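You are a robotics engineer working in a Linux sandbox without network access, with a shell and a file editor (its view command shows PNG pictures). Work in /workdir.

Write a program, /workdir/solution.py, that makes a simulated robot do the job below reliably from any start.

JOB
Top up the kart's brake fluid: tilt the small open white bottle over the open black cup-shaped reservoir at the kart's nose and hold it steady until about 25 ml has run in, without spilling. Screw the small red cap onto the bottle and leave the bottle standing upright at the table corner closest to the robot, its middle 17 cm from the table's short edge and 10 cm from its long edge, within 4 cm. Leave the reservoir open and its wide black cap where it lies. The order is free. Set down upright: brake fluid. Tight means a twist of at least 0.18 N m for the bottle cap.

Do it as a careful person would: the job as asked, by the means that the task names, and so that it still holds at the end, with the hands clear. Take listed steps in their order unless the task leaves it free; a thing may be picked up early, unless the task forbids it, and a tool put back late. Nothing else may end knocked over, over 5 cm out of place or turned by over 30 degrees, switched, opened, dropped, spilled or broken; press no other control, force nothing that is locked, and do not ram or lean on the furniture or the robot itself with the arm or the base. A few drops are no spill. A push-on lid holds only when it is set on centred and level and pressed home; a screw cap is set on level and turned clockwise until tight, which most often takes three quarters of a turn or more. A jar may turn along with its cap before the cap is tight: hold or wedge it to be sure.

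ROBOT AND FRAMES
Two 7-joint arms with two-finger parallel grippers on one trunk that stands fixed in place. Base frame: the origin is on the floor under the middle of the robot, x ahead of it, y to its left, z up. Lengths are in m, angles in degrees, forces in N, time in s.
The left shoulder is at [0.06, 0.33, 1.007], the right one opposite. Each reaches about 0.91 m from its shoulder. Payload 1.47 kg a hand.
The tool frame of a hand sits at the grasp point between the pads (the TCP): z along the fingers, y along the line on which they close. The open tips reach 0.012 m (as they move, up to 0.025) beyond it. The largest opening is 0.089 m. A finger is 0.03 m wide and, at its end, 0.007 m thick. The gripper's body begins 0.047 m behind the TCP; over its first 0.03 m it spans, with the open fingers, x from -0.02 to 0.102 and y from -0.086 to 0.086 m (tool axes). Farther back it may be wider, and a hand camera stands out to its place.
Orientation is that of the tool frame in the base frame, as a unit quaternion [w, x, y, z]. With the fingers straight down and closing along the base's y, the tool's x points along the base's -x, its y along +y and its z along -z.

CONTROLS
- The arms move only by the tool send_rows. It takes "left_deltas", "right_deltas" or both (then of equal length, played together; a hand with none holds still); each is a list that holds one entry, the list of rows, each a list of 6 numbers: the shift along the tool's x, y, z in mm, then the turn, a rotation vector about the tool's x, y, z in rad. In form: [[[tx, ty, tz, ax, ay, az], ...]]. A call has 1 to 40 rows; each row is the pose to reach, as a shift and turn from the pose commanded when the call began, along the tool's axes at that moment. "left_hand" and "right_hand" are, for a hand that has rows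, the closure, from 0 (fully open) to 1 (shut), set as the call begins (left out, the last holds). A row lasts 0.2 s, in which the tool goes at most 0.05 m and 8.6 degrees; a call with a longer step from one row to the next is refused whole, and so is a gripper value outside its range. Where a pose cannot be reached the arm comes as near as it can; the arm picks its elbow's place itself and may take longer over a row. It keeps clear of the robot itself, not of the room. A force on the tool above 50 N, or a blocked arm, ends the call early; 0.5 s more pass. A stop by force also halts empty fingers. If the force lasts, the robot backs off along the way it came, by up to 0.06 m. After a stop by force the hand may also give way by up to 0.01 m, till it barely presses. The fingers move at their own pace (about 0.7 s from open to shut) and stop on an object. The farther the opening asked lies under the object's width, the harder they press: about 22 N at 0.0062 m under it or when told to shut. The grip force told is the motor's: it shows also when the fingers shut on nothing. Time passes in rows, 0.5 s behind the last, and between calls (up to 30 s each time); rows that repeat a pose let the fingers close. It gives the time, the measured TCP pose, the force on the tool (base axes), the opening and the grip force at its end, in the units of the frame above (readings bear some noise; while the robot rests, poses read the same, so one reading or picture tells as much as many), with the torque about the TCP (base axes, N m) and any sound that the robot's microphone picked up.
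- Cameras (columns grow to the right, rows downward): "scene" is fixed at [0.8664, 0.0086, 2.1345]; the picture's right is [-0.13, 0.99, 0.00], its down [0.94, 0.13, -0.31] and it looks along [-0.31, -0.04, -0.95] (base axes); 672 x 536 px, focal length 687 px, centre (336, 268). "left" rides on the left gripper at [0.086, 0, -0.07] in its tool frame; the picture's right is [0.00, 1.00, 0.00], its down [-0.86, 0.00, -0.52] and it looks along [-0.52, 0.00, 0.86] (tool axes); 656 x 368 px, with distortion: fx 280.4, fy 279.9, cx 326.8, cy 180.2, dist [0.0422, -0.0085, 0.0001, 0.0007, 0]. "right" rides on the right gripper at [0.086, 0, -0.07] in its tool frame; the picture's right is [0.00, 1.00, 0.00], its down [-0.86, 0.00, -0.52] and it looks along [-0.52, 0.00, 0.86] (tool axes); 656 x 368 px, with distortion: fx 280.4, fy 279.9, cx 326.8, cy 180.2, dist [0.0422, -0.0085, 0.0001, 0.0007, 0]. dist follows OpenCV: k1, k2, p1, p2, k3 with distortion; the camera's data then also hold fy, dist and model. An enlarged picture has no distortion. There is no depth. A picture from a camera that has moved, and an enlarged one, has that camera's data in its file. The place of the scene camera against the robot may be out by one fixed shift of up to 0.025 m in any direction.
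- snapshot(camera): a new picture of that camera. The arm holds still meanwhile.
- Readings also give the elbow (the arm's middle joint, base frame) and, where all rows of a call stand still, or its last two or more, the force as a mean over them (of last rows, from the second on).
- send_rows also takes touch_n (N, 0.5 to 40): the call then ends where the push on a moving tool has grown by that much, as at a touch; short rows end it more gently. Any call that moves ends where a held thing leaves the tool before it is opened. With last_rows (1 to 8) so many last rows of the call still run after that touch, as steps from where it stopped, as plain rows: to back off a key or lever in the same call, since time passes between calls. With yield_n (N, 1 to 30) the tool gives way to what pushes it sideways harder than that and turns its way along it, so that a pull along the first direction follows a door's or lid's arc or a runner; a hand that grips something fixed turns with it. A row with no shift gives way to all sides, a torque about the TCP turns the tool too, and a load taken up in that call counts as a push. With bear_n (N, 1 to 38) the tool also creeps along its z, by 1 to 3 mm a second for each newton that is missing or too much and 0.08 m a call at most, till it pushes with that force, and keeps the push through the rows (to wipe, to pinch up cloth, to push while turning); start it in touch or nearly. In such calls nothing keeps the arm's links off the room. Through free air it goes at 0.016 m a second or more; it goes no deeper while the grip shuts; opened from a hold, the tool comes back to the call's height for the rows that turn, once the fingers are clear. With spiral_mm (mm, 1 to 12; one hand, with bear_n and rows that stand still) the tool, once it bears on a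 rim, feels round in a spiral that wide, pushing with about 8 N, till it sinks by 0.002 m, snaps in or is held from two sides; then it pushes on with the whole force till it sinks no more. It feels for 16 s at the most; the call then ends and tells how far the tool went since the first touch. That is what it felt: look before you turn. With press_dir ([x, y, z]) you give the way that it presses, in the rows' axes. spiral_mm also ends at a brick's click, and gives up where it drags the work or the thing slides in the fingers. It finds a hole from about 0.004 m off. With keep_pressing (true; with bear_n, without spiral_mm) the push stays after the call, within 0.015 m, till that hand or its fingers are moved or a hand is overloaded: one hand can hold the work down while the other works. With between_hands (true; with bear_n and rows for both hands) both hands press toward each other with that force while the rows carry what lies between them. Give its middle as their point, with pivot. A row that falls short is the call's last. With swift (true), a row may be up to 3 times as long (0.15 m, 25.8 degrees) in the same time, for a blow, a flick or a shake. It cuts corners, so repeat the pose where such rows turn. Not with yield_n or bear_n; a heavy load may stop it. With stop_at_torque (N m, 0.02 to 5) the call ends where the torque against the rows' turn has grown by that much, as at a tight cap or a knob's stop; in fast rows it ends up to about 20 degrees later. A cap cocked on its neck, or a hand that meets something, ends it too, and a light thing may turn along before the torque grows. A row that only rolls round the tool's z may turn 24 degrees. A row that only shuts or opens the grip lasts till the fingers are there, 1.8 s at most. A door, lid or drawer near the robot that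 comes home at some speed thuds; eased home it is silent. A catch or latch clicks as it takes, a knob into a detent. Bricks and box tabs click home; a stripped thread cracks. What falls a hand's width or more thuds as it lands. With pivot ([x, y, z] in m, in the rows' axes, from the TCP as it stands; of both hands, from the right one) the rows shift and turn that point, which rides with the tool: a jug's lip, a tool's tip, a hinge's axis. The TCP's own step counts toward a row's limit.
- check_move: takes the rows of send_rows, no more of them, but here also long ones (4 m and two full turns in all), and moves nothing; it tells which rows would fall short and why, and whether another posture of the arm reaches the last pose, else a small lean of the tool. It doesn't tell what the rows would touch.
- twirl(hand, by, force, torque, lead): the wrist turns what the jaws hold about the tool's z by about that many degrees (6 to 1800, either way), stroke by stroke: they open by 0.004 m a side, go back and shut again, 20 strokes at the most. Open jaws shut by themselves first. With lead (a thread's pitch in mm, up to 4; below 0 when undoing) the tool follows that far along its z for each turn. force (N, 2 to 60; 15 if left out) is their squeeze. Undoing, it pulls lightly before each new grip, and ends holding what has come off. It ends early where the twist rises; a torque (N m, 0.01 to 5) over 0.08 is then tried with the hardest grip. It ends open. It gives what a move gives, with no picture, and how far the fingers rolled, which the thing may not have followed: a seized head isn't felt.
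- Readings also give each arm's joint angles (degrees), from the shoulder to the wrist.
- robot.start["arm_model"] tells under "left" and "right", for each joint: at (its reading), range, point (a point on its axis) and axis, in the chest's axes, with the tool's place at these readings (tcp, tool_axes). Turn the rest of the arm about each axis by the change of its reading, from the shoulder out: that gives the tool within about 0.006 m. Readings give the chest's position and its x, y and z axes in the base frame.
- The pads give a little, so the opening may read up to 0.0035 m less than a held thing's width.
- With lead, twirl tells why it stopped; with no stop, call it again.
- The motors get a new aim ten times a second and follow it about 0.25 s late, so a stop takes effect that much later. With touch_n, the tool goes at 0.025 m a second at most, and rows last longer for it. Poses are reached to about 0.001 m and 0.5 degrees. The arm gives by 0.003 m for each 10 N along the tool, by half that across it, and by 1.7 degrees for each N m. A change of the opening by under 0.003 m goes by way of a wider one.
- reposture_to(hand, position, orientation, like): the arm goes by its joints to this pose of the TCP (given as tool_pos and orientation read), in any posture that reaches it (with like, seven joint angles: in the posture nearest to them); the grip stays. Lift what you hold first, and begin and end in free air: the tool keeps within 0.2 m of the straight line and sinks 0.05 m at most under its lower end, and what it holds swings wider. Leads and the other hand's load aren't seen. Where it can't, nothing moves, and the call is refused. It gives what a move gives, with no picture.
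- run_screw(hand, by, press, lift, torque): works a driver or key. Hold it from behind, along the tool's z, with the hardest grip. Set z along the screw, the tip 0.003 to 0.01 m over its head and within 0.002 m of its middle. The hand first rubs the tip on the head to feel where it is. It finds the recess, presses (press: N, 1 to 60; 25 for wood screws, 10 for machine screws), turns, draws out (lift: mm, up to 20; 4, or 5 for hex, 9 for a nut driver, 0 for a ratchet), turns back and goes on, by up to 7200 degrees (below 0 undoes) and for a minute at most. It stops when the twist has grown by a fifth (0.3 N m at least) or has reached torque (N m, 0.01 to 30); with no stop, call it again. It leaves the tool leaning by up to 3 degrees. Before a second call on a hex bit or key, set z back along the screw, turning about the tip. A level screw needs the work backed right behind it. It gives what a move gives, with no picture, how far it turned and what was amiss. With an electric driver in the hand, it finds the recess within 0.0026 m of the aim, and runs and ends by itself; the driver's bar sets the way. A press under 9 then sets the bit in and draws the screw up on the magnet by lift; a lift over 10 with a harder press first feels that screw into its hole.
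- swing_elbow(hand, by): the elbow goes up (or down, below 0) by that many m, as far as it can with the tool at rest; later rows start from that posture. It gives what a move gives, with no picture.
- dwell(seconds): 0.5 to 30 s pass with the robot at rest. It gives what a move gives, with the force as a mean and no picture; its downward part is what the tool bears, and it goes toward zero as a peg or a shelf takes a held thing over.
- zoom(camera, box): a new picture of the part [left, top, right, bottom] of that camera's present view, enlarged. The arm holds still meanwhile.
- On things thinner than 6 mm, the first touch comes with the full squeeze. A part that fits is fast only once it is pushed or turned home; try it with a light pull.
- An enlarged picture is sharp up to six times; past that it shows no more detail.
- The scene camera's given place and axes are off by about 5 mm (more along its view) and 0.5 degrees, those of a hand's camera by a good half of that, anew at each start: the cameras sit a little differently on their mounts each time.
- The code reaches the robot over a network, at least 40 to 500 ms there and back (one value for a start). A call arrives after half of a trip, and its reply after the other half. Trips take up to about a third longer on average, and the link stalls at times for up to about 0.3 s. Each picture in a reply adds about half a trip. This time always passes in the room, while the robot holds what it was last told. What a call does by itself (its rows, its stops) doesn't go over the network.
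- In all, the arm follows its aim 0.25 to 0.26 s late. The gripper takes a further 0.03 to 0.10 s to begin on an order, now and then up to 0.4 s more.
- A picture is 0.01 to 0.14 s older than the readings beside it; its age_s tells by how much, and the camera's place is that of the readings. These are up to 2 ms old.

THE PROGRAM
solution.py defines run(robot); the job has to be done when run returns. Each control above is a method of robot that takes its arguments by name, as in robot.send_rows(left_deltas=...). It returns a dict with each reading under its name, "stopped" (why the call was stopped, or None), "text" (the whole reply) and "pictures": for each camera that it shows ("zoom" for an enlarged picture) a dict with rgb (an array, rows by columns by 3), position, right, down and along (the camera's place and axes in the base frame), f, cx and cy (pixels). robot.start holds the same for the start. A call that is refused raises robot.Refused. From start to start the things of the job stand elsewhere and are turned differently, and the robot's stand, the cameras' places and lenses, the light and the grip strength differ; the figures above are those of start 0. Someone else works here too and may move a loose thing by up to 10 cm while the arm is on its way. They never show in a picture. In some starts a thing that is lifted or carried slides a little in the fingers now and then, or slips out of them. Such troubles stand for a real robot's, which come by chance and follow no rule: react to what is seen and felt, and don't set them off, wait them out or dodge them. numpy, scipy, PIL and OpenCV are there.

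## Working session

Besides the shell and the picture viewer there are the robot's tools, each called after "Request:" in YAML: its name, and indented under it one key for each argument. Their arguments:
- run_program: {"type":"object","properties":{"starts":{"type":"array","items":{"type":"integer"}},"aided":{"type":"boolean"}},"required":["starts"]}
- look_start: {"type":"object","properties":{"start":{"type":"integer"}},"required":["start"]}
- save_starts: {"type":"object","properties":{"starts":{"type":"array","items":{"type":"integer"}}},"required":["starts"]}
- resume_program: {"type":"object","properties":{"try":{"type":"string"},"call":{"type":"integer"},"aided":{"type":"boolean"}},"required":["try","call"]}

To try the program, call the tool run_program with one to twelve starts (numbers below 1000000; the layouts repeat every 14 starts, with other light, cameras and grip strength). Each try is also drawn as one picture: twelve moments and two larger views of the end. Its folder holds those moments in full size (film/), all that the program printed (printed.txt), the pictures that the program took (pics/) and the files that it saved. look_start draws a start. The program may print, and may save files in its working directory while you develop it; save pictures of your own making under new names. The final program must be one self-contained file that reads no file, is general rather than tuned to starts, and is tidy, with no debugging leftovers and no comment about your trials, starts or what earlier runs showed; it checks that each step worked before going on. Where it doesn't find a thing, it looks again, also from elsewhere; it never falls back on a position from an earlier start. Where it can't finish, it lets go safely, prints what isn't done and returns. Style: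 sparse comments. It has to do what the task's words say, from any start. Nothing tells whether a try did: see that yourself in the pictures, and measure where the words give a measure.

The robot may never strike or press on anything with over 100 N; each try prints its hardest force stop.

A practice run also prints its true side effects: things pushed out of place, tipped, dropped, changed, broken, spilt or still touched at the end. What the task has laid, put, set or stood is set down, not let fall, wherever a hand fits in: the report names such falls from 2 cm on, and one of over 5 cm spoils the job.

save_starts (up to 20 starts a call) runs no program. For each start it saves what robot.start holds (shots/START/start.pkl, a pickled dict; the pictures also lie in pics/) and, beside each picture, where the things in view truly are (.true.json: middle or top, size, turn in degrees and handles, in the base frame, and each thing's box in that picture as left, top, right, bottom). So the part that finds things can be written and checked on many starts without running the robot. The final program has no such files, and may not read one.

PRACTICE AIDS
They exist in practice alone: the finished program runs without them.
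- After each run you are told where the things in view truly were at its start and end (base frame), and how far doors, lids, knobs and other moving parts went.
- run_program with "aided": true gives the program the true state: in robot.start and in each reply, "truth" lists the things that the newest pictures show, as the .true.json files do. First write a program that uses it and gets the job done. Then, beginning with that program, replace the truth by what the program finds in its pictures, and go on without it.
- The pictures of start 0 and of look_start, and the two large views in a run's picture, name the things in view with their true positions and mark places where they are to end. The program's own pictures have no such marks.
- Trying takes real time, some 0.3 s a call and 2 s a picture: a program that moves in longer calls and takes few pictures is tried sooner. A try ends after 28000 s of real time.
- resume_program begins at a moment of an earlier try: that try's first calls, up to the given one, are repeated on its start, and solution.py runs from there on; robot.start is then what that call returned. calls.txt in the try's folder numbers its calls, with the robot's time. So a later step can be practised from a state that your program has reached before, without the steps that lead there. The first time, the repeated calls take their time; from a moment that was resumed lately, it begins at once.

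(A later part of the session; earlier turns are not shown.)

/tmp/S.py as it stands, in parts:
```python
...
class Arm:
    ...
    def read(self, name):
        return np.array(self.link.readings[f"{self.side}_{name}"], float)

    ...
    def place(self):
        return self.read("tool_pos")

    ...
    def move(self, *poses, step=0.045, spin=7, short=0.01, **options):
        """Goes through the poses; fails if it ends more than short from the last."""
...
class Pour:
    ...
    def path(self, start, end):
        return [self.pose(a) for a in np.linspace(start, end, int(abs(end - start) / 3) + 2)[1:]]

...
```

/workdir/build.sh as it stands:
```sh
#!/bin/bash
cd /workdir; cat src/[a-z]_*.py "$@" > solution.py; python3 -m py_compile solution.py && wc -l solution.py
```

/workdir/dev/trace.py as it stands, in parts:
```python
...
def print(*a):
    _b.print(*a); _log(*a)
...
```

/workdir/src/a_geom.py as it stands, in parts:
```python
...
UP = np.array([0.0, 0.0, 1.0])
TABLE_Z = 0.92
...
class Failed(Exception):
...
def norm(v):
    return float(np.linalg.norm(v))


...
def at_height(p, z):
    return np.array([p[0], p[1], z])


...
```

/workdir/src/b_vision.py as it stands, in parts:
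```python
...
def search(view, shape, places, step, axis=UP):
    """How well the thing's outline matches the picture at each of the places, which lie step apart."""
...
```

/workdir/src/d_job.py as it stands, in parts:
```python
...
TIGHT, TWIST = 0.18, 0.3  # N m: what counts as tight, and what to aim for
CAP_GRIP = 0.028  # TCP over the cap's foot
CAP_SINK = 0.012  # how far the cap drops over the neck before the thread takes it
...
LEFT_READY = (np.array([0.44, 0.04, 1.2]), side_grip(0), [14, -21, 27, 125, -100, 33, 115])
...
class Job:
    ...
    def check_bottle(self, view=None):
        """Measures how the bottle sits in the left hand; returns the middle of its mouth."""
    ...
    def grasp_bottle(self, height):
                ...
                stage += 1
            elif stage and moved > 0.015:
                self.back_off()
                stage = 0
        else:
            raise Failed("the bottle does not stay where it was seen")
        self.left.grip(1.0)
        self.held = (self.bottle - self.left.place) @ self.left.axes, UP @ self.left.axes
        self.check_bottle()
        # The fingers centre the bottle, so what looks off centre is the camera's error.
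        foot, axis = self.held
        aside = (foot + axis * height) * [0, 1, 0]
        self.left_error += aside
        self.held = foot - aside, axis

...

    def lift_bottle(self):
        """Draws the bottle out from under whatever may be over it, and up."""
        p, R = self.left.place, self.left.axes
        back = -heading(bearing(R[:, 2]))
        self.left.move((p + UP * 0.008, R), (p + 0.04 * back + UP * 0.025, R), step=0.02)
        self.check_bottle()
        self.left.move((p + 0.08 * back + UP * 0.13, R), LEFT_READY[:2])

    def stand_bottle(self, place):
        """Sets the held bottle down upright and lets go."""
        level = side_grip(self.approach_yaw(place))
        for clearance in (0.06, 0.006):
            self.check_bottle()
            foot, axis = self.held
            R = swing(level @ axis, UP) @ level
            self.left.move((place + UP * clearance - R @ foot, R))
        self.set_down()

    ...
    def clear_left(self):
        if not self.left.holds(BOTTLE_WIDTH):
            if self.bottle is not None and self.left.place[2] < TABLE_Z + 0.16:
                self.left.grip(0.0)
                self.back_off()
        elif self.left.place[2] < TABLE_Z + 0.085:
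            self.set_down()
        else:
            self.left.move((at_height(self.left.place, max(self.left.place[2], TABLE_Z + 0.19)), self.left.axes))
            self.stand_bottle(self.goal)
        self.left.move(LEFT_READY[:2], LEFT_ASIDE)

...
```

View /workdir/view/m.png

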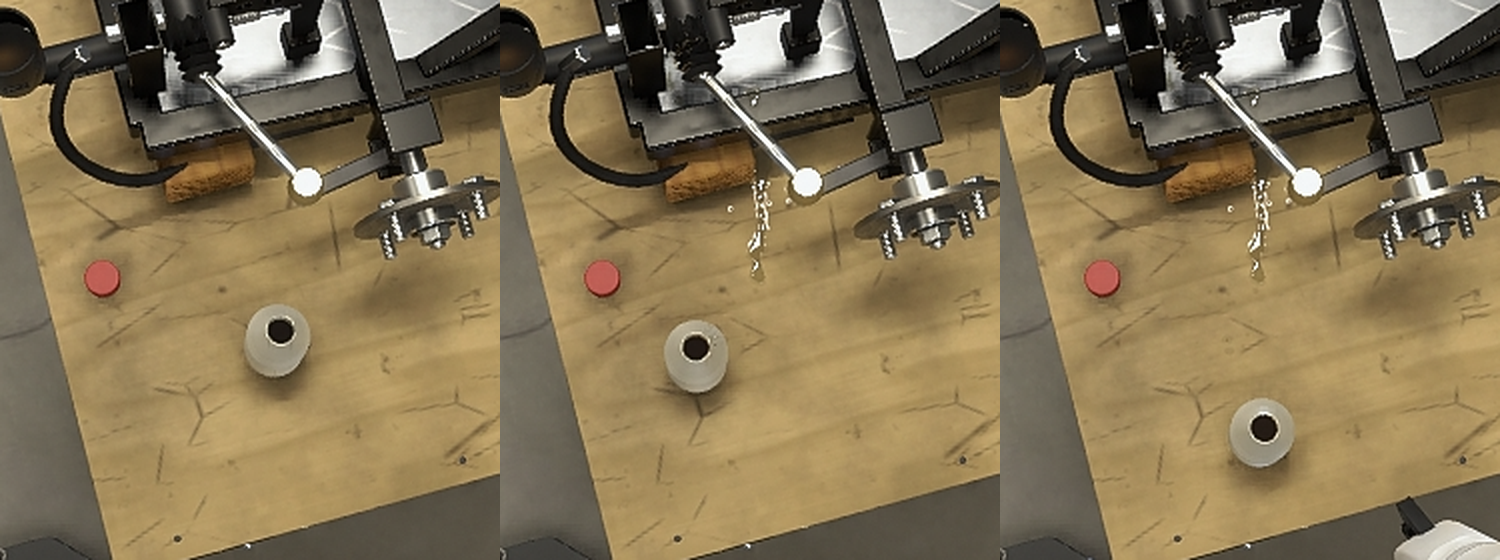

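```bash
cd /workdir && python3 - <<'E'
import re,glob,numpy as np,os
for d in sorted(glob.glob('runs/01[89]*')+glob.glob('runs/020*')):
    f=(glob.glob(d+'/trace.txt') or [d+'/printed.txt'])[0]; T=open(f).read()
    arr=lambda s:np.array(s.split(),float)
    rim=arr(re.search(r'rim \[(.*?)\]',T)[1])
    caps=[arr(m)[:2]-rim[:2]+[0.1,0.134] for m in re.findall(r'find_cap -> foot \[(.*?)\]',T)]
    bs=[arr(m)[:2] for m in re.findall(r'find_bottle -> foot \[(.*?)\]',T)]
    print(os.path.basename(d),'cap off',[int(np.linalg.norm(c)*1e3) for c in caps],'bottle steps',[int(np.linalg.norm(a-b)*1e3) for a,b in zip(bs,bs[1:])])
E
for s in 1003 1011; do grep -E 'check_bottle ->|lift_bottle|top_up|dwel' runs/020_start$s/trace.txt | head -24 | sed -e 's/q\[[^]]*\]//; s/ \+/ /g' | cut -c1-150; done
```

```text
018_start11 cap off [1, 2, 3, 3] bottle steps [3, 0, 0, 174, 3, 1, 0, 1]
018_start3 cap off [4, 7, 8, 8] bottle steps [7, 0, 0, 158, 1, 1, 0, 2]
018_start4 cap off [2, 7, 5, 4] bottle steps [2, 1, 0, 136, 6, 1, 0, 3]
018_start5 cap off [1, 7, 7, 7] bottle steps [10, 0, 0, 97, 1, 1, 0, 2]
018_start6 cap off [3, 5, 5, 6] bottle steps [10, 0, 0, 120, 3, 2, 0, 2]
018_start7 cap off [5, 8, 6, 6] bottle steps [4, 0, 1, 170, 7, 0, 1, 2]
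019_start10 cap off [3, 2, 2, 2] bottle steps [11, 0, 0, 125, 9, 0, 0, 1]
019_start12 cap off [2, 6, 6, 6] bottle steps [13, 0, 0, 169, 5, 0, 0, 2]
019_start13 cap off [4, 9, 6, 6] bottle steps [2, 0, 1, 152, 12, 1, 0, 2]
019_start14 cap off [4, 8, 6, 6] bottle steps [13, 1, 1, 105, 9, 1, 0, 2]
019_start15 cap off [5, 2, 1, 0] bottle steps [3, 0, 0, 148, 7, 1, 0, 1]
019_start16 cap off [2, 11, 11, 10] bottle steps [9, 1, 0, 137, 7, 1, 0, 1]
019_start17 cap off [2, 2, 1, 1] bottle steps [22, 0, 0, 171, 7, 0, 0, 1]
019_start18 cap off [3, 3, 4, 4] bottle steps [15, 0, 0, 134, 4, 0, 0, 1]
019_start19 cap off [2, 5, 3, 2] bottle steps [21, 0, 0, 107, 4, 1, 0, 1]
019_start20 cap off [0, 1, 1, 1] bottle steps [11, 1, 0, 119, 3, 0, 0, 2]
019_start21 cap off [4, 5, 3, 3] bottle steps [11, 1, 1, 160, 4, 0, 1, 4]
019_start8 cap off [4, 1, 1, 1] bottle steps [7, 0, 1, 133, 4, 0, 0, 0]
020_start1000 cap off [2, 4, 2, 1] bottle steps [15, 0, 0, 125, 6, 2, 1, 5]
020_start1001 cap off [1, 2, 2, 3] bottle steps [2, 0, 1, 154, 2, 1, 0, 2]
020_start1002 cap off [0, 9, 8, 7] bottle steps [9, 0, 2, 142, 8, 0, 1, 2]
020_start1003 cap off [1, 3, 4, 4] bottle steps [3, 1, 0, 197, 4, 1, 0, 3, 5, 0, 0, 2]
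020_start1004 cap off [3, 4, 3, 3] bottle steps [18, 0, 0, 107, 3, 0, 0, 3]
020_start1005 cap off [3, 1, 0, 1] bottle steps [9, 0, 0, 193, 7, 1, 0, 3]
020_start1006 cap off [4, 5, 5, 5] bottle steps [15, 1, 0, 164, 6, 0, 1, 3]
020_start1007 cap off [3, 6, 4, 3] bottle steps [5, 0, 0, 140, 7, 1, 0, 1]
020_start1008 cap off [3, 6, 6, 6] bottle steps [16, 1, 0, 85, 17, 0, 0, 99, 4, 0, 1, 1]
020_start1009 cap off [3, 5, 4, 4] bottle steps [17, 0, 2, 161, 7, 1, 1, 4]
020_start1010 cap off [5, 10, 10, 10] bottle steps [10, 0, 0, 134, 4, 1, 0, 3]
020_start1011 cap off [3, 2, 2, 2] bottle steps [5, 0, 0, 167, 3, 1, 0, 4, 3, 0, 0, 1]
9 t21.0 top_up repo R [0.4202, -0.3597, 1.3199] F[0.6, -0.6, 0.1] T[-0.03, 0.0, -0.01] op0.0888/0.0
 check_bottle -> [ 0.7189 -0.1162 1.0402] held [-0.0565 0.0009 0.0066] [ 0.9958 -0.0071 -0.0917] q0.92 (0.1s)
20 t35.2 lift_bottle send L [0.6778, -0.1088, 1.0028] F[1.4, -0.6, 2.9] T[0.03, 0.03, 0.01] op0.0586/28.5
 check_bottle -> [ 0.6797 -0.1094 1.0408] held [-0.0816 0.0004 0.0091] [ 0.9964 -0.001 -0.0844] q0.82 (0.3s)
22 t38.5 lift_bottle send L [0.4418, 0.0423, 1.2011] F[-0.4, -0.4, -0.8] T[-0.02, 0.04, 0.03] op0.0579/28.3
23 t41.1 top_up send L [0.657, 0.2489, 1.2834] F[-0.4, 0.3, -2.1] T[0.01, 0.0, 0.01] op0.0579/27.3
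27 t50.4 pour dwel 
 check_bottle -> [0.6548 0.2481 1.3163] held [-0.0858 -0.0005 0.0145] [ 0.9873 0.0061 -0.1586] q0.80 (0.3s)
29 t51.7 top_up send L [0.6619, 0.2476, 1.2818] F[-0.1, 0.9, -0.6] T[-0.03, 0.06, 0.0] op0.0579/27.9
30 t54.7 top_up send R [0.4208, -0.3576, 1.3206] F[0.4, 0.3, -0.1] T[0.0, -0.02, -0.02] op0.0888/0.0
31 t57.3 top_up send L [0.4414, 0.0384, 1.1984] F[0.8, -0.3, -2.0] T[0.01, -0.05, -0.03] op0.0579/28.0
top_up: the bottle has slid too far down in the fingers
 check_bottle -> [0.4388 0.0384 1.2289] held [-0.0881 -0.0005 0.0159] [ 0.9838 0.0061 -0.179 ] q0.80 (0.1s)
 check_bottle -> [ 0.5433 -0.1945 1.1002] held [-0.0878 -0.0006 0.0162] [ 0.984 0.0051 -0.1779] q0.79 (0.9s)
43 t74.0 top_up repo R [0.4199, -0.3601, 1.3203] F[-0.6, 1.0, 0.6] T[-0.04, 0.03, -0.01] op0.0578/0.0
 check_bottle -> [ 0.5423 -0.1945 1.0401] held [-0.0536 0.0011 0.0058] [ 0.9952 -0.008 -0.0978] q0.88 (0.1s)
54 t88.7 lift_bottle send L [0.5059, -0.1786, 0.9986] F[0.9, -0.1, -1.9] T[0.01, 0.0, -0.02] op0.0577/27.8
 check_bottle -> [ 0.5061 -0.1783 1.0646] held [-0.0537 0.0001 0.0059] [ 0.9951 -0.007 -0.0984] q0.85 (0.1s)
56 t91.5 lift_bottle send L [0.4421, 0.04, 1.2001] F[-1.2, 1.0, -1.3] T[0.02, -0.01, 0.02] op0.0577/27.2
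57 t94.2 top_up send L [0.6655, 0.2485, 1.2868] F[-0.2, 0.4, -1.8] T[0.0, 0.0, 0.02] op0.0577/28.4
61 t103.4 pour dwel 
 check_bottle -> [0.6641 0.2489 1.3525] held [-0.0537 -0.0001 0.0056] [ 0.9951 -0.0071 -0.0991] q0.82 (0.1s)
 check_bottle -> [0.7006 0.1616 1.2272] held [-0.0528 0.0005 0.0061] [ 0.995 -0.0044 -0.1002] q0.69 (1.0s)
 check_bottle -> [0.7009 0.161 1.2311] held [-0.0528 0.0004 0.0059] [ 0.9951 -0.0049 -0.0988] q0.67 (1.1s)
8 t16.2 top_up repo R [0.42, -0.3602, 1.3203] F[-0.3, -0.2, 0.1] T[-0.01, 0.03, -0.02] op0.0887/0.1
 check_bottle -> [ 0.5602 -0.1191 1.0402] held [-0.0554 -0.0011 0.0057] [ 0.9956 0.002 -0.0941] q0.90 (0.1s)
19 t33.2 lift_bottle send L [0.5221, -0.1076, 1.0013] F[1.1, 0.0, 1.8] T[-0.01, -0.02, -0.01] op0.0591/20.3
 check_bottle -> [ 0.5157 -0.1057 1.0402] held [-0.0813 -0.0005 0.0012] [ 0.9956 0.0063 -0.0939] q0.84 (0.3s)
21 t37.1 lift_bottle send L [0.4394, 0.0393, 1.1996] F[-0.3, -0.6, -2.1] T[0.02, 0.01, -0.01] op0.0591/19.8
22 t39.4 top_up send L [0.571, 0.2162, 1.2818] F[-0.1, -0.8, -2.0] T[0.02, 0.0, 0.02] op0.0591/20.0
26 t49.0 pour dwel 
 check_bottle -> [0.5641 0.2159 1.3199] held [-0.0814 -0.0009 0.0013] [ 0.9955 0.0056 -0.0948] q0.84 (0.1s)
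28 t50.4 top_up send L [0.571, 0.2162, 1.2817] F[-0.5, -0.1, -1.7] T[-0.01, 0.0, 0.01] op0.0586/20.0
29 t53.3 top_up send R [0.4207, -0.3603, 1.3216] F[-0.7, 0.6, -0.5] T[0.01, -0.01, 0.01] op0.0887/0.1
30 t55.6 top_up send L [0.4404, 0.0386, 1.2007] F[0.5, -0.4, -1.5] T[-0.02, 0.01, -0.01] op0.0586/19.7
top_up: the bottle has slid too far down in the fingers
 check_bottle -> [0.4334 0.0385 1.2396] held [-0.0811 -0.0004 0.0013] [ 0.9951 0.0055 -0.0988] q0.88 (0.1s)
 check_bottle -> [ 0.4394 -0.2286 1.0993] held [-0.0817 -0.0008 0.0016] [ 0.9955 0.0065 -0.0944] q0.81 (0.1s)
42 t73.4 top_up repo R [0.4204, -0.3599, 1.3199] F[0.0, 0.3, -0.9] T[0.04, -0.03, -0.02] op0.058/0.0
 check_bottle -> [ 0.437 -0.2302 1.04 ] held [-0.0555 0. 0.006 ] [ 0.9957 0.0032 -0.0925] q0.91 (0.1s)
53 t91.2 lift_bottle send L [0.4025, -0.2084, 1.0005] F[-0.1, -0.5, -2.0] T[-0.02, 0.01, 0.01] op0.0589/20.5
 check_bottle -> [ 0.4032 -0.2087 1.065 ] held [-0.0552 -0.0005 0.0063] [ 0.9955 0.0048 -0.0942] q0.89 (0.1s)
55 t94.6 lift_bottle send L [0.4386, 0.0414, 1.1986] F[-0.4, 0.0, -1.0] T[-0.02, 0.02, 0.03] op0.0589/19.7
56 t96.9 top_up send L [0.5694, 0.2173, 1.281] F[0.4, -0.3, -1.8] T[0.02, 0.02, -0.01] op0.0579/19.0
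60 t106.6 pour dwel 
 check_bottle -> [0.5684 0.2175 1.3445] held [-0.0559 -0.0003 0.0062] [ 0.9942 0.0033 -0.1078] q0.83 (0.1s)
 check_bottle -> [0.5957 0.1292 1.2294] held [-0.055 0. 0.0064] [ 0.9943 0.0068 -0.1064] q0.67 (0.9s)
 check_bottle -> [0.5952 0.1298 1.2259] held [-0.0549 -0.0002 0.0065] [ 0.9944 0.0053 -0.1058] q0.68 (1.0s)
```

```bash
cd /workdir && python3 - <<'E'
s=open('src/d_job.py').read()
old=s[s.index("    def lift_bottle(self):"):s.index("    def stand_bottle(self")]
new='''    def check_grip(self):
        self.check_bottle()
        if -self.held[0][0] > HIGHEST_GRIP:
            raise Failed("the bottle has slid too far down in the fingers")

    def lift_bottle(self):
        """Draws the bottle from under the kart towards the open corner, and lifts it straight up."""
        p, R = self.left.place, self.left.axes
        out = self.goal - self.bottle
        out *= 0.08 / max(norm(out), 0.08)
        self.left.move((p + UP * 0.008, R), (p + out + UP * 0.025, R), step=0.02)
        self.check_grip()
        self.left.move((at_height(p + out, LEFT_READY[0][2]), R), LEFT_READY[:2])

'''
s=s.replace(old,new)
s=s.replace('''        self.check_bottle()
        if self.held[0][0] < -0.074:
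            raise Failed("the bottle has slid too far down in the fingers")
        pour =''','''        self.check_grip()
        pour =''')
s=s.replace('CAP_GRIP = 0.028','HIGHEST_GRIP = 0.072  # TCP over the bottle\'s foot\nCAP_GRIP = 0.028')
s=s.replace("elif self.left.place[2] < TABLE_Z + 0.085:","elif self.left.place[2] < TABLE_Z + 0.095:")
open('src/d_job.py','w').write(s)
E
./build.sh dev/trace.py
```

```text
1107 solution.py
```

Request:
run_program:
  starts: [1008,1003,1011,1012,1013,1014,1015,1016,1017,1018,1019,1020]
  aided: true

```text
start 1008: the program ran to its end; ended at 192 s after 133 calls; force stops 0; side effects: none; picture: runs/021_start1008/film.png
truly, at the start (base frame, m): brake fluid bottle middle [0.556, -0.091, 0.98], turned 40.0 degrees; brake fluid reservoir middle [0.63, 0.226, 1.152], turned -45.0 degrees; build table front strip top [0.651, -0.297, 0.92], turned -45.0 degrees; bottle cap middle [0.53, 0.092, 0.929], turned -45.0 degrees; near front hub middle [0.708, -0.152, 1.09], turned to -0.0 degrees (shut 0.0, open 360.0)
truly, at the end (base frame, m): brake fluid bottle middle [0.468, -0.123, 0.98], turned 27.0 degrees; brake fluid reservoir middle [0.63, 0.226, 1.152], turned -45.0 degrees; build table front strip top [0.651, -0.297, 0.92], turned -45.0 degrees; bottle cap middle [0.468, -0.123, 1.034], turned -175.0 degrees; near front hub middle [0.708, -0.152, 1.09], turned to -0.0 degrees (shut 0.0, open 360.0); near tie rod middle [0.701, 0.021, 1.074], turned to -0.0 degrees (shut -20.0, open 20.0); near front spindle middle [0.726, -0.086, 1.076], turned to -0.0 degrees (shut -27.0, open 27.0)
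truly, parts that move: near front hub turns from 0 (shut) to 360 (open) degrees: -0 at the start, -0 to -0 on the way, -0 at the end; near tie rod turns from -20 (shut) to 20 (open) degrees: -0 at the start, -0 to -0 on the way, -0 at the end; near front spindle turns from -27 (shut) to 27 (open) degrees: -0 at the start, -0 to -0 on the way, -0 at the end; brake pedal turns from 0 (shut) to 14 (open) degrees: -0 at the start, -0 to -0 on the way, -0 at the end; throttle pedal turns from 0 (shut) to 14 (open) degrees: -0 at the start, -0 to -0 on the way, -0 at the end; far tie rod turns from -20 (shut) to 20 (open) degrees: -0 at the start, -0 to -0 on the way, -0 at the end
Done: 25 ml have run in.

start 1003: the program ran to its end; ended at 220 s after 153 calls; force stops 0; side effects: none; picture: runs/021_start1003/film.png
truly, at the start (base frame, m): brake fluid bottle middle [0.716, -0.116, 0.98], turned -168.0 degrees; brake fluid reservoir middle [0.701, 0.155, 1.152], turned -45.0 degrees; build table front strip top [0.721, -0.368, 0.92], turned -45.0 degrees
truly, at the end (base frame, m): brake fluid bottle middle [0.542, -0.195, 0.98], turned -178.0 degrees; brake fluid reservoir middle [0.701, 0.155, 1.152], turned -45.0 degrees; build table front strip top [0.721, -0.368, 0.92], turned -45.0 degrees; bottle cap middle [0.542, -0.195, 1.034], turned -160.0 degrees; near tie rod middle [0.771, -0.05, 1.074], turned to -0.0 degrees (shut -20.0, open 20.0); near front hub middle [0.779, -0.222, 1.09], turned to -0.0 degrees (shut 0.0, open 360.0); near front spindle middle [0.797, -0.157, 1.076], turned to -0.0 degrees (shut -27.0, open 27.0); brake pedal middle [0.857, -0.002, 1.12], turned to -0.0 degrees (shut 0.0, open 14.0)
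truly, parts that move: near front hub turns from 0 (shut) to 360 (open) degrees: -0 at the start, -0 to -0 on the way, -0 at the end; near tie rod turns from -20 (shut) to 20 (open) degrees: -0 at the start, -0 to -0 on the way, -0 at the end; near front spindle turns from -27 (shut) to 27 (open) degrees: -0 at the start, -0 to -0 on the way, -0 at the end; brake pedal turns from 0 (shut) to 14 (open) degrees: -0 at the start, -0 to -0 on the way, -0 at the end; throttle pedal turns from 0 (shut) to 14 (open) degrees: -0 at the start, -0 to -0 on the way, -0 at the end; far tie rod turns from -20 (shut) to 20 (open) degrees: -0 at the start, -0 to -0 on the way, -0 at the end
top_up: the bottle has slid too far down in the fingers
Done: 27 ml have run in.

start 1011: the program ran to its end; ended at 200 s after 132 calls; force stops 0; side effects: none; picture: runs/021_start1011/film.png
truly, at the start (base frame, m): brake fluid bottle middle [0.56, -0.12, 0.98], turned -113.0 degrees; brake fluid reservoir middle [0.595, 0.12, 1.152], turned -45.0 degrees; build table front strip top [0.615, -0.403, 0.92], turned -45.0 degrees; near front hub middle [0.673, -0.258, 1.09], turned to -0.0 degrees (shut 0.0, open 360.0); near front spindle middle [0.691, -0.192, 1.076], turned to -0.0 degrees (shut -27.0, open 27.0); near tie rod middle [0.665, -0.086, 1.074], turned to -0.0 degrees (shut -20.0, open 20.0)
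truly, at the end (base frame, m): brake fluid bottle middle [0.439, -0.228, 0.98], turned -135.0 degrees; brake fluid reservoir middle [0.595, 0.12, 1.152], turned -45.0 degrees; build table front strip top [0.615, -0.403, 0.92], turned -45.0 degrees; bottle cap middle [0.439, -0.228, 1.034], turned -178.0 degrees; near front hub middle [0.673, -0.258, 1.09], turned to -0.0 degrees (shut 0.0, open 360.0); near front spindle middle [0.691, -0.192, 1.076], turned to -0.0 degrees (shut -27.0, open 27.0); near tie rod middle [0.665, -0.086, 1.074], turned to -0.0 degrees (shut -20.0, open 20.0); brake pedal middle [0.751, -0.037, 1.12], turned to -0.0 degrees (shut 0.0, open 14.0)
truly, parts that move: near front hub turns from 0 (shut) to 360 (open) degrees: -0 at the start, -0 to -0 on the way, -0 at the end; near front spindle turns from -27 (shut) to 27 (open) degrees: -0 at the start, -0 to -0 on the way, -0 at the end; near tie rod turns from -20 (shut) to 20 (open) degrees: -0 at the start, -0 to -0 on the way, -0 at the end; brake pedal turns from 0 (shut) to 14 (open) degrees: -0 at the start, -0 to -0 on the way, -0 at the end; throttle pedal turns from 0 (shut) to 14 (open) degrees: -0 at the start, -0 to -0 on the way, -0 at the end; far tie rod turns from -20 (shut) to 20 (open) degrees: -0 at the start, -0 to -0 on the way, -0 at the end
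Done: 25 ml have run in.

start 1012: the program ran to its end; ended at 205 s after 134 calls; force stops 0; side effects: none; picture: runs/021_start1012/film.png
truly, at the start (base frame, m): brake fluid bottle middle [0.571, -0.197, 0.98], turned -75.0 degrees; brake fluid reservoir middle [0.595, 0.12, 1.152], turned -45.0 degrees; build table front strip top [0.615, -0.403, 0.92], turned -45.0 degrees; near front hub middle [0.673, -0.258, 1.09], turned to -0.0 degrees (shut 0.0, open 360.0); near front spindle middle [0.691, -0.192, 1.076], turned to -0.0 degrees (shut -27.0, open 27.0); near tie rod middle [0.665, -0.086, 1.074], turned to -0.0 degrees (shut -20.0, open 20.0)
truly, at the end (base frame, m): brake fluid bottle middle [0.437, -0.229, 0.98], turned -85.0 degrees; brake fluid reservoir middle [0.595, 0.12, 1.152], turned -45.0 degrees; build table front strip top [0.615, -0.403, 0.92], turned -45.0 degrees; bottle cap middle [0.437, -0.229, 1.034], turned -173.0 degrees; near front hub middle [0.673, -0.258, 1.09], turned to -0.0 degrees (shut 0.0, open 360.0); near front spindle middle [0.691, -0.192, 1.076], turned to -0.0 degrees (shut -27.0, open 27.0); near tie rod middle [0.665, -0.086, 1.074], turned to -0.0 degrees (shut -20.0, open 20.0); brake pedal middle [0.751, -0.037, 1.12], turned to -0.0 degrees (shut 0.0, open 14.0)
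truly, parts that move: near front hub turns from 0 (shut) to 360 (open) degrees: -0 at the start, -0 to -0 on the way, -0 at the end; near front spindle turns from -27 (shut) to 27 (open) degrees: -0 at the start, -0 to -0 on the way, -0 at the end; near tie rod turns from -20 (shut) to 20 (open) degrees: -0 at the start, -0 to -0 on the way, -0 at the end; brake pedal turns from 0 (shut) to 14 (open) degrees: -0 at the start, -0 to -0 on the way, -0 at the end; throttle pedal turns from 0 (shut) to 14 (open) degrees: -0 at the start, -0 to -0 on the way, -0 at the end; far tie rod turns from -20 (shut) to 20 (open) degrees: -0 at the start, -0 to -0 on the way, -0 at the end
Done: 25 ml have run in.

start 1013: the program ran to its end; ended at 199 s after 136 calls; force stops 0; side effects: none; picture: runs/021_start1013/film.png
truly, at the start (base frame, m): brake fluid bottle middle [0.429, -0.1, 0.98], turned -26.0 degrees; brake fluid reservoir middle [0.63, 0.155, 1.152], turned -45.0 degrees; build table front strip top [0.651, -0.368, 0.92], turned -45.0 degrees; near front hub middle [0.708, -0.222, 1.09], turned to -0.0 degrees (shut 0.0, open 360.0)
truly, at the end (base frame, m): brake fluid bottle middle [0.476, -0.199, 0.98], turned -29.0 degrees; brake fluid reservoir middle [0.63, 0.155, 1.152], turned -45.0 degrees; build table front strip top [0.651, -0.368, 0.92], turned -45.0 degrees; bottle cap middle [0.476, -0.199, 1.034], turned -169.0 degrees; near front hub middle [0.708, -0.222, 1.09], turned to -0.0 degrees (shut 0.0, open 360.0); near tie rod middle [0.701, -0.05, 1.074], turned to -0.0 degrees (shut -20.0, open 20.0); near front spindle middle [0.726, -0.157, 1.076], turned to -0.0 degrees (shut -27.0, open 27.0); brake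 pedal middle [0.787, -0.002, 1.12], turned to -0.0 degrees (shut 0.0, open 14.0)
truly, parts that move: near front hub turns from 0 (shut) to 360 (open) degrees: -0 at the start, -0 to -0 on the way, -0 at the end; near front spindle turns from -27 (shut) to 27 (open) degrees: -0 at the start, -0 to -0 on the way, -0 at the end; near tie rod turns from -20 (shut) to 20 (open) degrees: -0 at the start, -0 to -0 on the way, -0 at the end; brake pedal turns from 0 (shut) to 14 (open) degrees: -0 at the start, -0 to -0 on the way, -0 at the end; throttle pedal turns from 0 (shut) to 14 (open) degrees: -0 at the start, -0 to -0 on the way, -0 at the end; far tie rod turns from -20 (shut) to 20 (open) degrees: -0 at the start, -0 to -0 on the way, -0 at the end
Done: 26 ml have run in.

start 1014: the program ran to its end; ended at 193 s after 136 calls; force stops 0; side effects: none; picture: runs/021_start1014/film.png
truly, at the start (base frame, m): brake fluid bottle middle [0.545, -0.117, 0.98], turned 78.0 degrees; brake fluid reservoir middle [0.665, 0.12, 1.152], turned -45.0 degrees; build table front strip top [0.686, -0.403, 0.92], turned -45.0 degrees; near front hub middle [0.744, -0.258, 1.09], turned to -0.0 degrees (shut 0.0, open 360.0)
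truly, at the end (base frame, m): brake fluid bottle middle [0.501, -0.232, 0.98], turned 67.0 degrees; brake fluid reservoir middle [0.665, 0.12, 1.152], turned -45.0 degrees; build table front strip top [0.686, -0.403, 0.92], turned -45.0 degrees; bottle cap middle [0.501, -0.232, 1.034], turned -170.0 degrees; near front hub middle [0.744, -0.258, 1.09], turned to -0.0 degrees (shut 0.0, open 360.0); near tie rod middle [0.736, -0.086, 1.074], turned to -0.0 degrees (shut -20.0, open 20.0); near front spindle middle [0.761, -0.192, 1.076], turned to -0.0 degrees (shut -27.0, open 27.0); brake pedal middle [0.822, -0.037, 1.12], turned to -0.0 degrees (shut 0.0, open 14.0)
truly, parts that move: near front hub turns from 0 (shut) to 360 (open) degrees: -0 at the start, -0 to -0 on the way, -0 at the end; near front spindle turns from -27 (shut) to 27 (open) degrees: -0 at the start, -0 to -0 on the way, -0 at the end; near tie rod turns from -20 (shut) to 20 (open) degrees: -0 at the start, -0 to -0 on the way, -0 at the end; brake pedal turns from 0 (shut) to 14 (open) degrees: -0 at the start, -0 to -0 on the way, -0 at the end; throttle pedal turns from 0 (shut) to 14 (open) degrees: -0 at the start, -0 to -0 on the way, -0 at the end; far tie rod turns from -20 (shut) to 20 (open) degrees: -0 at the start, -0 to -0 on the way, -0 at the end
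Done: 24 ml have run in.

start 1015: the program ran to its end; ended at 182 s after 143 calls; force stops 0; side effects: none; picture: runs/021_start1015/film.png
truly, at the start (base frame, m): brake fluid bottle middle [0.614, -0.112, 0.98], turned 114.0 degrees; brake fluid reservoir middle [0.665, 0.12, 1.152], turned -45.0 degrees; build table front strip top [0.686, -0.403, 0.92], turned -45.0 degrees; near front hub middle [0.744, -0.258, 1.09], turned to -0.0 degrees (shut 0.0, open 360.0)
truly, at the end (base frame, m): brake fluid bottle middle [0.507, -0.232, 0.98], turned 100.0 degrees; brake fluid reservoir middle [0.665, 0.12, 1.152], turned -45.0 degrees; build table front strip top [0.686, -0.403, 0.92], turned -45.0 degrees; bottle cap middle [0.507, -0.232, 1.034], turned -164.0 degrees; near front hub middle [0.744, -0.258, 1.09], turned to -0.0 degrees (shut 0.0, open 360.0); near tie rod middle [0.736, -0.086, 1.074], turned to -0.0 degrees (shut -20.0, open 20.0); near front spindle middle [0.761, -0.192, 1.076], turned to -0.0 degrees (shut -27.0, open 27.0); brake pedal middle [0.822, -0.037, 1.12], turned to -0.0 degrees (shut 0.0, open 14.0)
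truly, parts that move: near front hub turns from 0 (shut) to 360 (open) degrees: -0 at the start, -0 to -0 on the way, -0 at the end; near front spindle turns from -27 (shut) to 27 (open) degrees: -0 at the start, -0 to -0 on the way, -0 at the end; near tie rod turns from -20 (shut) to 20 (open) degrees: -0 at the start, -0 to -0 on the way, -0 at the end; brake pedal turns from 0 (shut) to 14 (open) degrees: -0 at the start, -0 to -0 on the way, -0 at the end; throttle pedal turns from 0 (shut) to 14 (open) degrees: -0 at the start, -0 to -0 on the way, -0 at the end; far tie rod turns from -20 (shut) to 20 (open) degrees: -0 at the start, -0 to -0 on the way, -0 at the end
Done: 25 ml have run in.

start 1016: the program ran to its end; ended at 189 s after 134 calls; force stops 0; side effects: none; picture: runs/021_start1016/film.png
truly, at the start (base frame, m): brake fluid bottle middle [0.583, -0.124, 0.98], turned 32.0 degrees; brake fluid reservoir middle [0.63, 0.155, 1.152], turned -45.0 degrees; build table front strip top [0.651, -0.368, 0.92], turned -45.0 degrees; near front hub middle [0.708, -0.222, 1.09], turned to -0.0 degrees (shut 0.0, open 360.0)
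truly, at the end (base frame, m): brake fluid bottle middle [0.464, -0.193, 0.98], turned 22.0 degrees; brake fluid reservoir middle [0.63, 0.155, 1.152], turned -45.0 degrees; build table front strip top [0.651, -0.368, 0.92], turned -45.0 degrees; bottle cap middle [0.464, -0.193, 1.034], turned -169.0 degrees; near front hub middle [0.708, -0.222, 1.09], turned to -0.0 degrees (shut 0.0, open 360.0); near tie rod middle [0.701, -0.05, 1.074], turned to -0.0 degrees (shut -20.0, open 20.0); near front spindle middle [0.726, -0.157, 1.076], turned to -0.0 degrees (shut -27.0, open 27.0); brake pedal middle [0.787, -0.002, 1.12], turned to -0.0 degrees (shut 0.0, open 14.0)
truly, parts that move: near front hub turns from 0 (shut) to 360 (open) degrees: -0 at the start, -0 to -0 on the way, -0 at the end; near front spindle turns from -27 (shut) to 27 (open) degrees: -0 at the start, -0 to -0 on the way, -0 at the end; near tie rod turns from -20 (shut) to 20 (open) degrees: -0 at the start, -0 to -0 on the way, -0 at the end; brake pedal turns from 0 (shut) to 14 (open) degrees: -0 at the start, -0 to -0 on the way, -0 at the end; throttle pedal turns from 0 (shut) to 14 (open) degrees: -0 at the start, -0 to -0 on the way, -0 at the end; far tie rod turns from -20 (shut) to 20 (open) degrees: -0 at the start, -0 to -0 on the way, -0 at the end
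Done: 25 ml have run in.

start 1017: the program ran to its end; ended at 217 s after 132 calls; force stops 0; side effects: none; picture: runs/021_start1017/film.png
truly, at the start (base frame, m): brake fluid bottle middle [0.716, -0.116, 0.98], turned -168.0 degrees; brake fluid reservoir middle [0.701, 0.155, 1.152], turned -45.0 degrees; build table front strip top [0.721, -0.368, 0.92], turned -45.0 degrees
truly, at the end (base frame, m): brake fluid bottle middle [0.549, -0.194, 0.98], turned -179.0 degrees; brake fluid reservoir middle [0.701, 0.155, 1.152], turned -45.0 degrees; build table front strip top [0.721, -0.368, 0.92], turned -45.0 degrees; bottle cap middle [0.549, -0.194, 1.034], turned -160.0 degrees; near tie rod middle [0.771, -0.05, 1.074], turned to -0.0 degrees (shut -20.0, open 20.0); near front hub middle [0.779, -0.222, 1.09], turned to -0.0 degrees (shut 0.0, open 360.0); near front spindle middle [0.797, -0.157, 1.076], turned to -0.0 degrees (shut -27.0, open 27.0); brake pedal middle [0.857, -0.002, 1.12], turned to -0.0 degrees (shut 0.0, open 14.0)
truly, parts that move: near front hub turns from 0 (shut) to 360 (open) degrees: -0 at the start, -0 to -0 on the way, -0 at the end; near tie rod turns from -20 (shut) to 20 (open) degrees: -0 at the start, -0 to -0 on the way, -0 at the end; near front spindle turns from -27 (shut) to 27 (open) degrees: -0 at the start, -0 to -0 on the way, -0 at the end; brake pedal turns from 0 (shut) to 14 (open) degrees: -0 at the start, -0 to -0 on the way, -0 at the end; throttle pedal turns from 0 (shut) to 14 (open) degrees: -0 at the start, -0 to -0 on the way, -0 at the end; far tie rod turns from -20 (shut) to 20 (open) degrees: -0 at the start, -0 to -0 on the way, -0 at the end
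Done: 25 ml have run in.

start 1018: the program ran to its end; ended at 205 s after 127 calls; force stops 0; side effects: none; picture: runs/021_start1018/film.png
truly, at the start (base frame, m): brake fluid bottle middle [0.45, -0.154, 0.98], turned 29.0 degrees; brake fluid reservoir middle [0.63, 0.084, 1.152], turned -45.0 degrees; build table front strip top [0.651, -0.438, 0.92], turned -45.0 degrees; near front hub middle [0.708, -0.293, 1.09], turned to -0.0 degrees (shut 0.0, open 360.0); near front spindle middle [0.726, -0.228, 1.076], turned to -0.0 degrees (shut -27.0, open 27.0)
truly, at the end (base frame, m): brake fluid bottle middle [0.473, -0.269, 0.98], turned 24.0 degrees; brake fluid reservoir middle [0.63, 0.084, 1.152], turned -45.0 degrees; build table front strip top [0.651, -0.438, 0.92], turned -45.0 degrees; bottle cap middle [0.473, -0.269, 1.034], turned -167.0 degrees; near front hub middle [0.708, -0.293, 1.09], turned to -0.0 degrees (shut 0.0, open 360.0); near front spindle middle [0.726, -0.228, 1.076], turned to -0.0 degrees (shut -27.0, open 27.0); near tie rod middle [0.701, -0.121, 1.074], turned to -0.0 degrees (shut -20.0, open 20.0); brake pedal middle [0.787, -0.072, 1.12], turned to -0.0 degrees (shut 0.0, open 14.0)
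truly, parts that move: near front hub turns from 0 (shut) to 360 (open) degrees: -0 at the start, -0 to -0 on the way, -0 at the end; near front spindle turns from -27 (shut) to 27 (open) degrees: -0 at the start, -0 to -0 on the way, -0 at the end; near tie rod turns from -20 (shut) to 20 (open) degrees: -0 at the start, -0 to -0 on the way, -0 at the end; brake pedal turns from 0 (shut) to 14 (open) degrees: -0 at the start, -0 to -0 on the way, -0 at the end; throttle pedal turns from 0 (shut) to 14 (open) degrees: -0 at the start, -0 to -0 on the way, -0 at the end; far tie rod turns from -20 (shut) to 20 (open) degrees: -0 at the start, -0 to -0 on the way, -0 at the end
Done: 25 ml have run in.

start 1019: the program ran to its end; ended at 187 s after 137 calls; force stops 0; side effects: none; picture: runs/021_start1019/film.png
truly, at the start (base frame, m): brake fluid bottle middle [0.451, -0.01, 0.98], turned -144.0 degrees; brake fluid reservoir middle [0.63, 0.155, 1.152], turned -45.0 degrees; build table front strip top [0.651, -0.368, 0.92], turned -45.0 degrees; near front hub middle [0.708, -0.222, 1.09], turned to -0.0 degrees (shut 0.0, open 360.0)
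truly, at the end (base frame, m): brake fluid bottle middle [0.478, -0.197, 0.98], turned -158.0 degrees; brake fluid reservoir middle [0.63, 0.155, 1.152], turned -45.0 degrees; build table front strip top [0.651, -0.368, 0.92], turned -45.0 degrees; bottle cap middle [0.478, -0.197, 1.034], turned -177.0 degrees; near front hub middle [0.708, -0.222, 1.09], turned to -0.0 degrees (shut 0.0, open 360.0); near tie rod middle [0.701, -0.05, 1.074], turned to -0.0 degrees (shut -20.0, open 20.0); near front spindle middle [0.726, -0.157, 1.076], turned to -0.0 degrees (shut -27.0, open 27.0); brake pedal middle [0.787, -0.002, 1.12], turned to -0.0 degrees (shut 0.0, open 14.0)
truly, parts that move: near front hub turns from 0 (shut) to 360 (open) degrees: -0 at the start, -0 to -0 on the way, -0 at the end; near front spindle turns from -27 (shut) to 27 (open) degrees: -0 at the start, -0 to -0 on the way, -0 at the end; near tie rod turns from -20 (shut) to 20 (open) degrees: -0 at the start, -0 to -0 on the way, -0 at the end; brake pedal turns from 0 (shut) to 14 (open) degrees: -0 at the start, -0 to -0 on the way, -0 at the end; throttle pedal turns from 0 (shut) to 14 (open) degrees: -0 at the start, -0 to -0 on the way, -0 at the end; far tie rod turns from -20 (shut) to 20 (open) degrees: -0 at the start, -0 to -0 on the way, -0 at the end
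Done: 24 ml have run in.

start 1020: the program ran to its end; ended at 241 s after 168 calls; force stops 0; side effects: none; picture: runs/021_start1020/film.png
truly, at the start (base frame, m): brake fluid bottle middle [0.479, -0.035, 0.98], turned -24.0 degrees; brake fluid reservoir middle [0.63, 0.155, 1.152], turned -45.0 degrees; build table front strip top [0.651, -0.368, 0.92], turned -45.0 degrees; near front hub middle [0.708, -0.222, 1.09], turned to -0.0 degrees (shut 0.0, open 360.0)
truly, at the end (base frame, m): brake fluid bottle middle [0.474, -0.195, 0.98], turned -28.0 degrees; brake fluid reservoir middle [0.63, 0.155, 1.152], turned -45.0 degrees; build table front strip top [0.651, -0.368, 0.92], turned -45.0 degrees; bottle cap middle [0.474, -0.195, 1.034], turned -164.0 degrees; near front hub middle [0.708, -0.222, 1.09], turned to -0.0 degrees (shut 0.0, open 360.0); near tie rod middle [0.701, -0.05, 1.074], turned to -0.0 degrees (shut -20.0, open 20.0); near front spindle middle [0.726, -0.157, 1.076], turned to -0.0 degrees (shut -27.0, open 27.0); brake pedal middle [0.787, -0.002, 1.12], turned to -0.0 degrees (shut 0.0, open 14.0)
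truly, parts that move: near front hub turns from 0 (shut) to 360 (open) degrees: -0 at the start, -0 to -0 on the way, -0 at the end; near front spindle turns from -27 (shut) to 27 (open) degrees: -0 at the start, -0 to -0 on the way, -0 at the end; near tie rod turns from -20 (shut) to 20 (open) degrees: -0 at the start, -0 to -0 on the way, -0 at the end; brake pedal turns from 0 (shut) to 14 (open) degrees: -0 at the start, -0 to -0 on the way, -0 at the end; throttle pedal turns from 0 (shut) to 14 (open) degrees: -0 at the start, -0 to -0 on the way, -0 at the end; far tie rod turns from -20 (shut) to 20 (open) degrees: -0 at the start, -0 to -0 on the way, -0 at the end
top_up: the bottle has slid too far down in the fingers
top_up: the left arm was stopped: stopped in row 9 (left hand): the held thing left the tool; the commanded pose is now the measured one
Done: 25 ml have run in.
```

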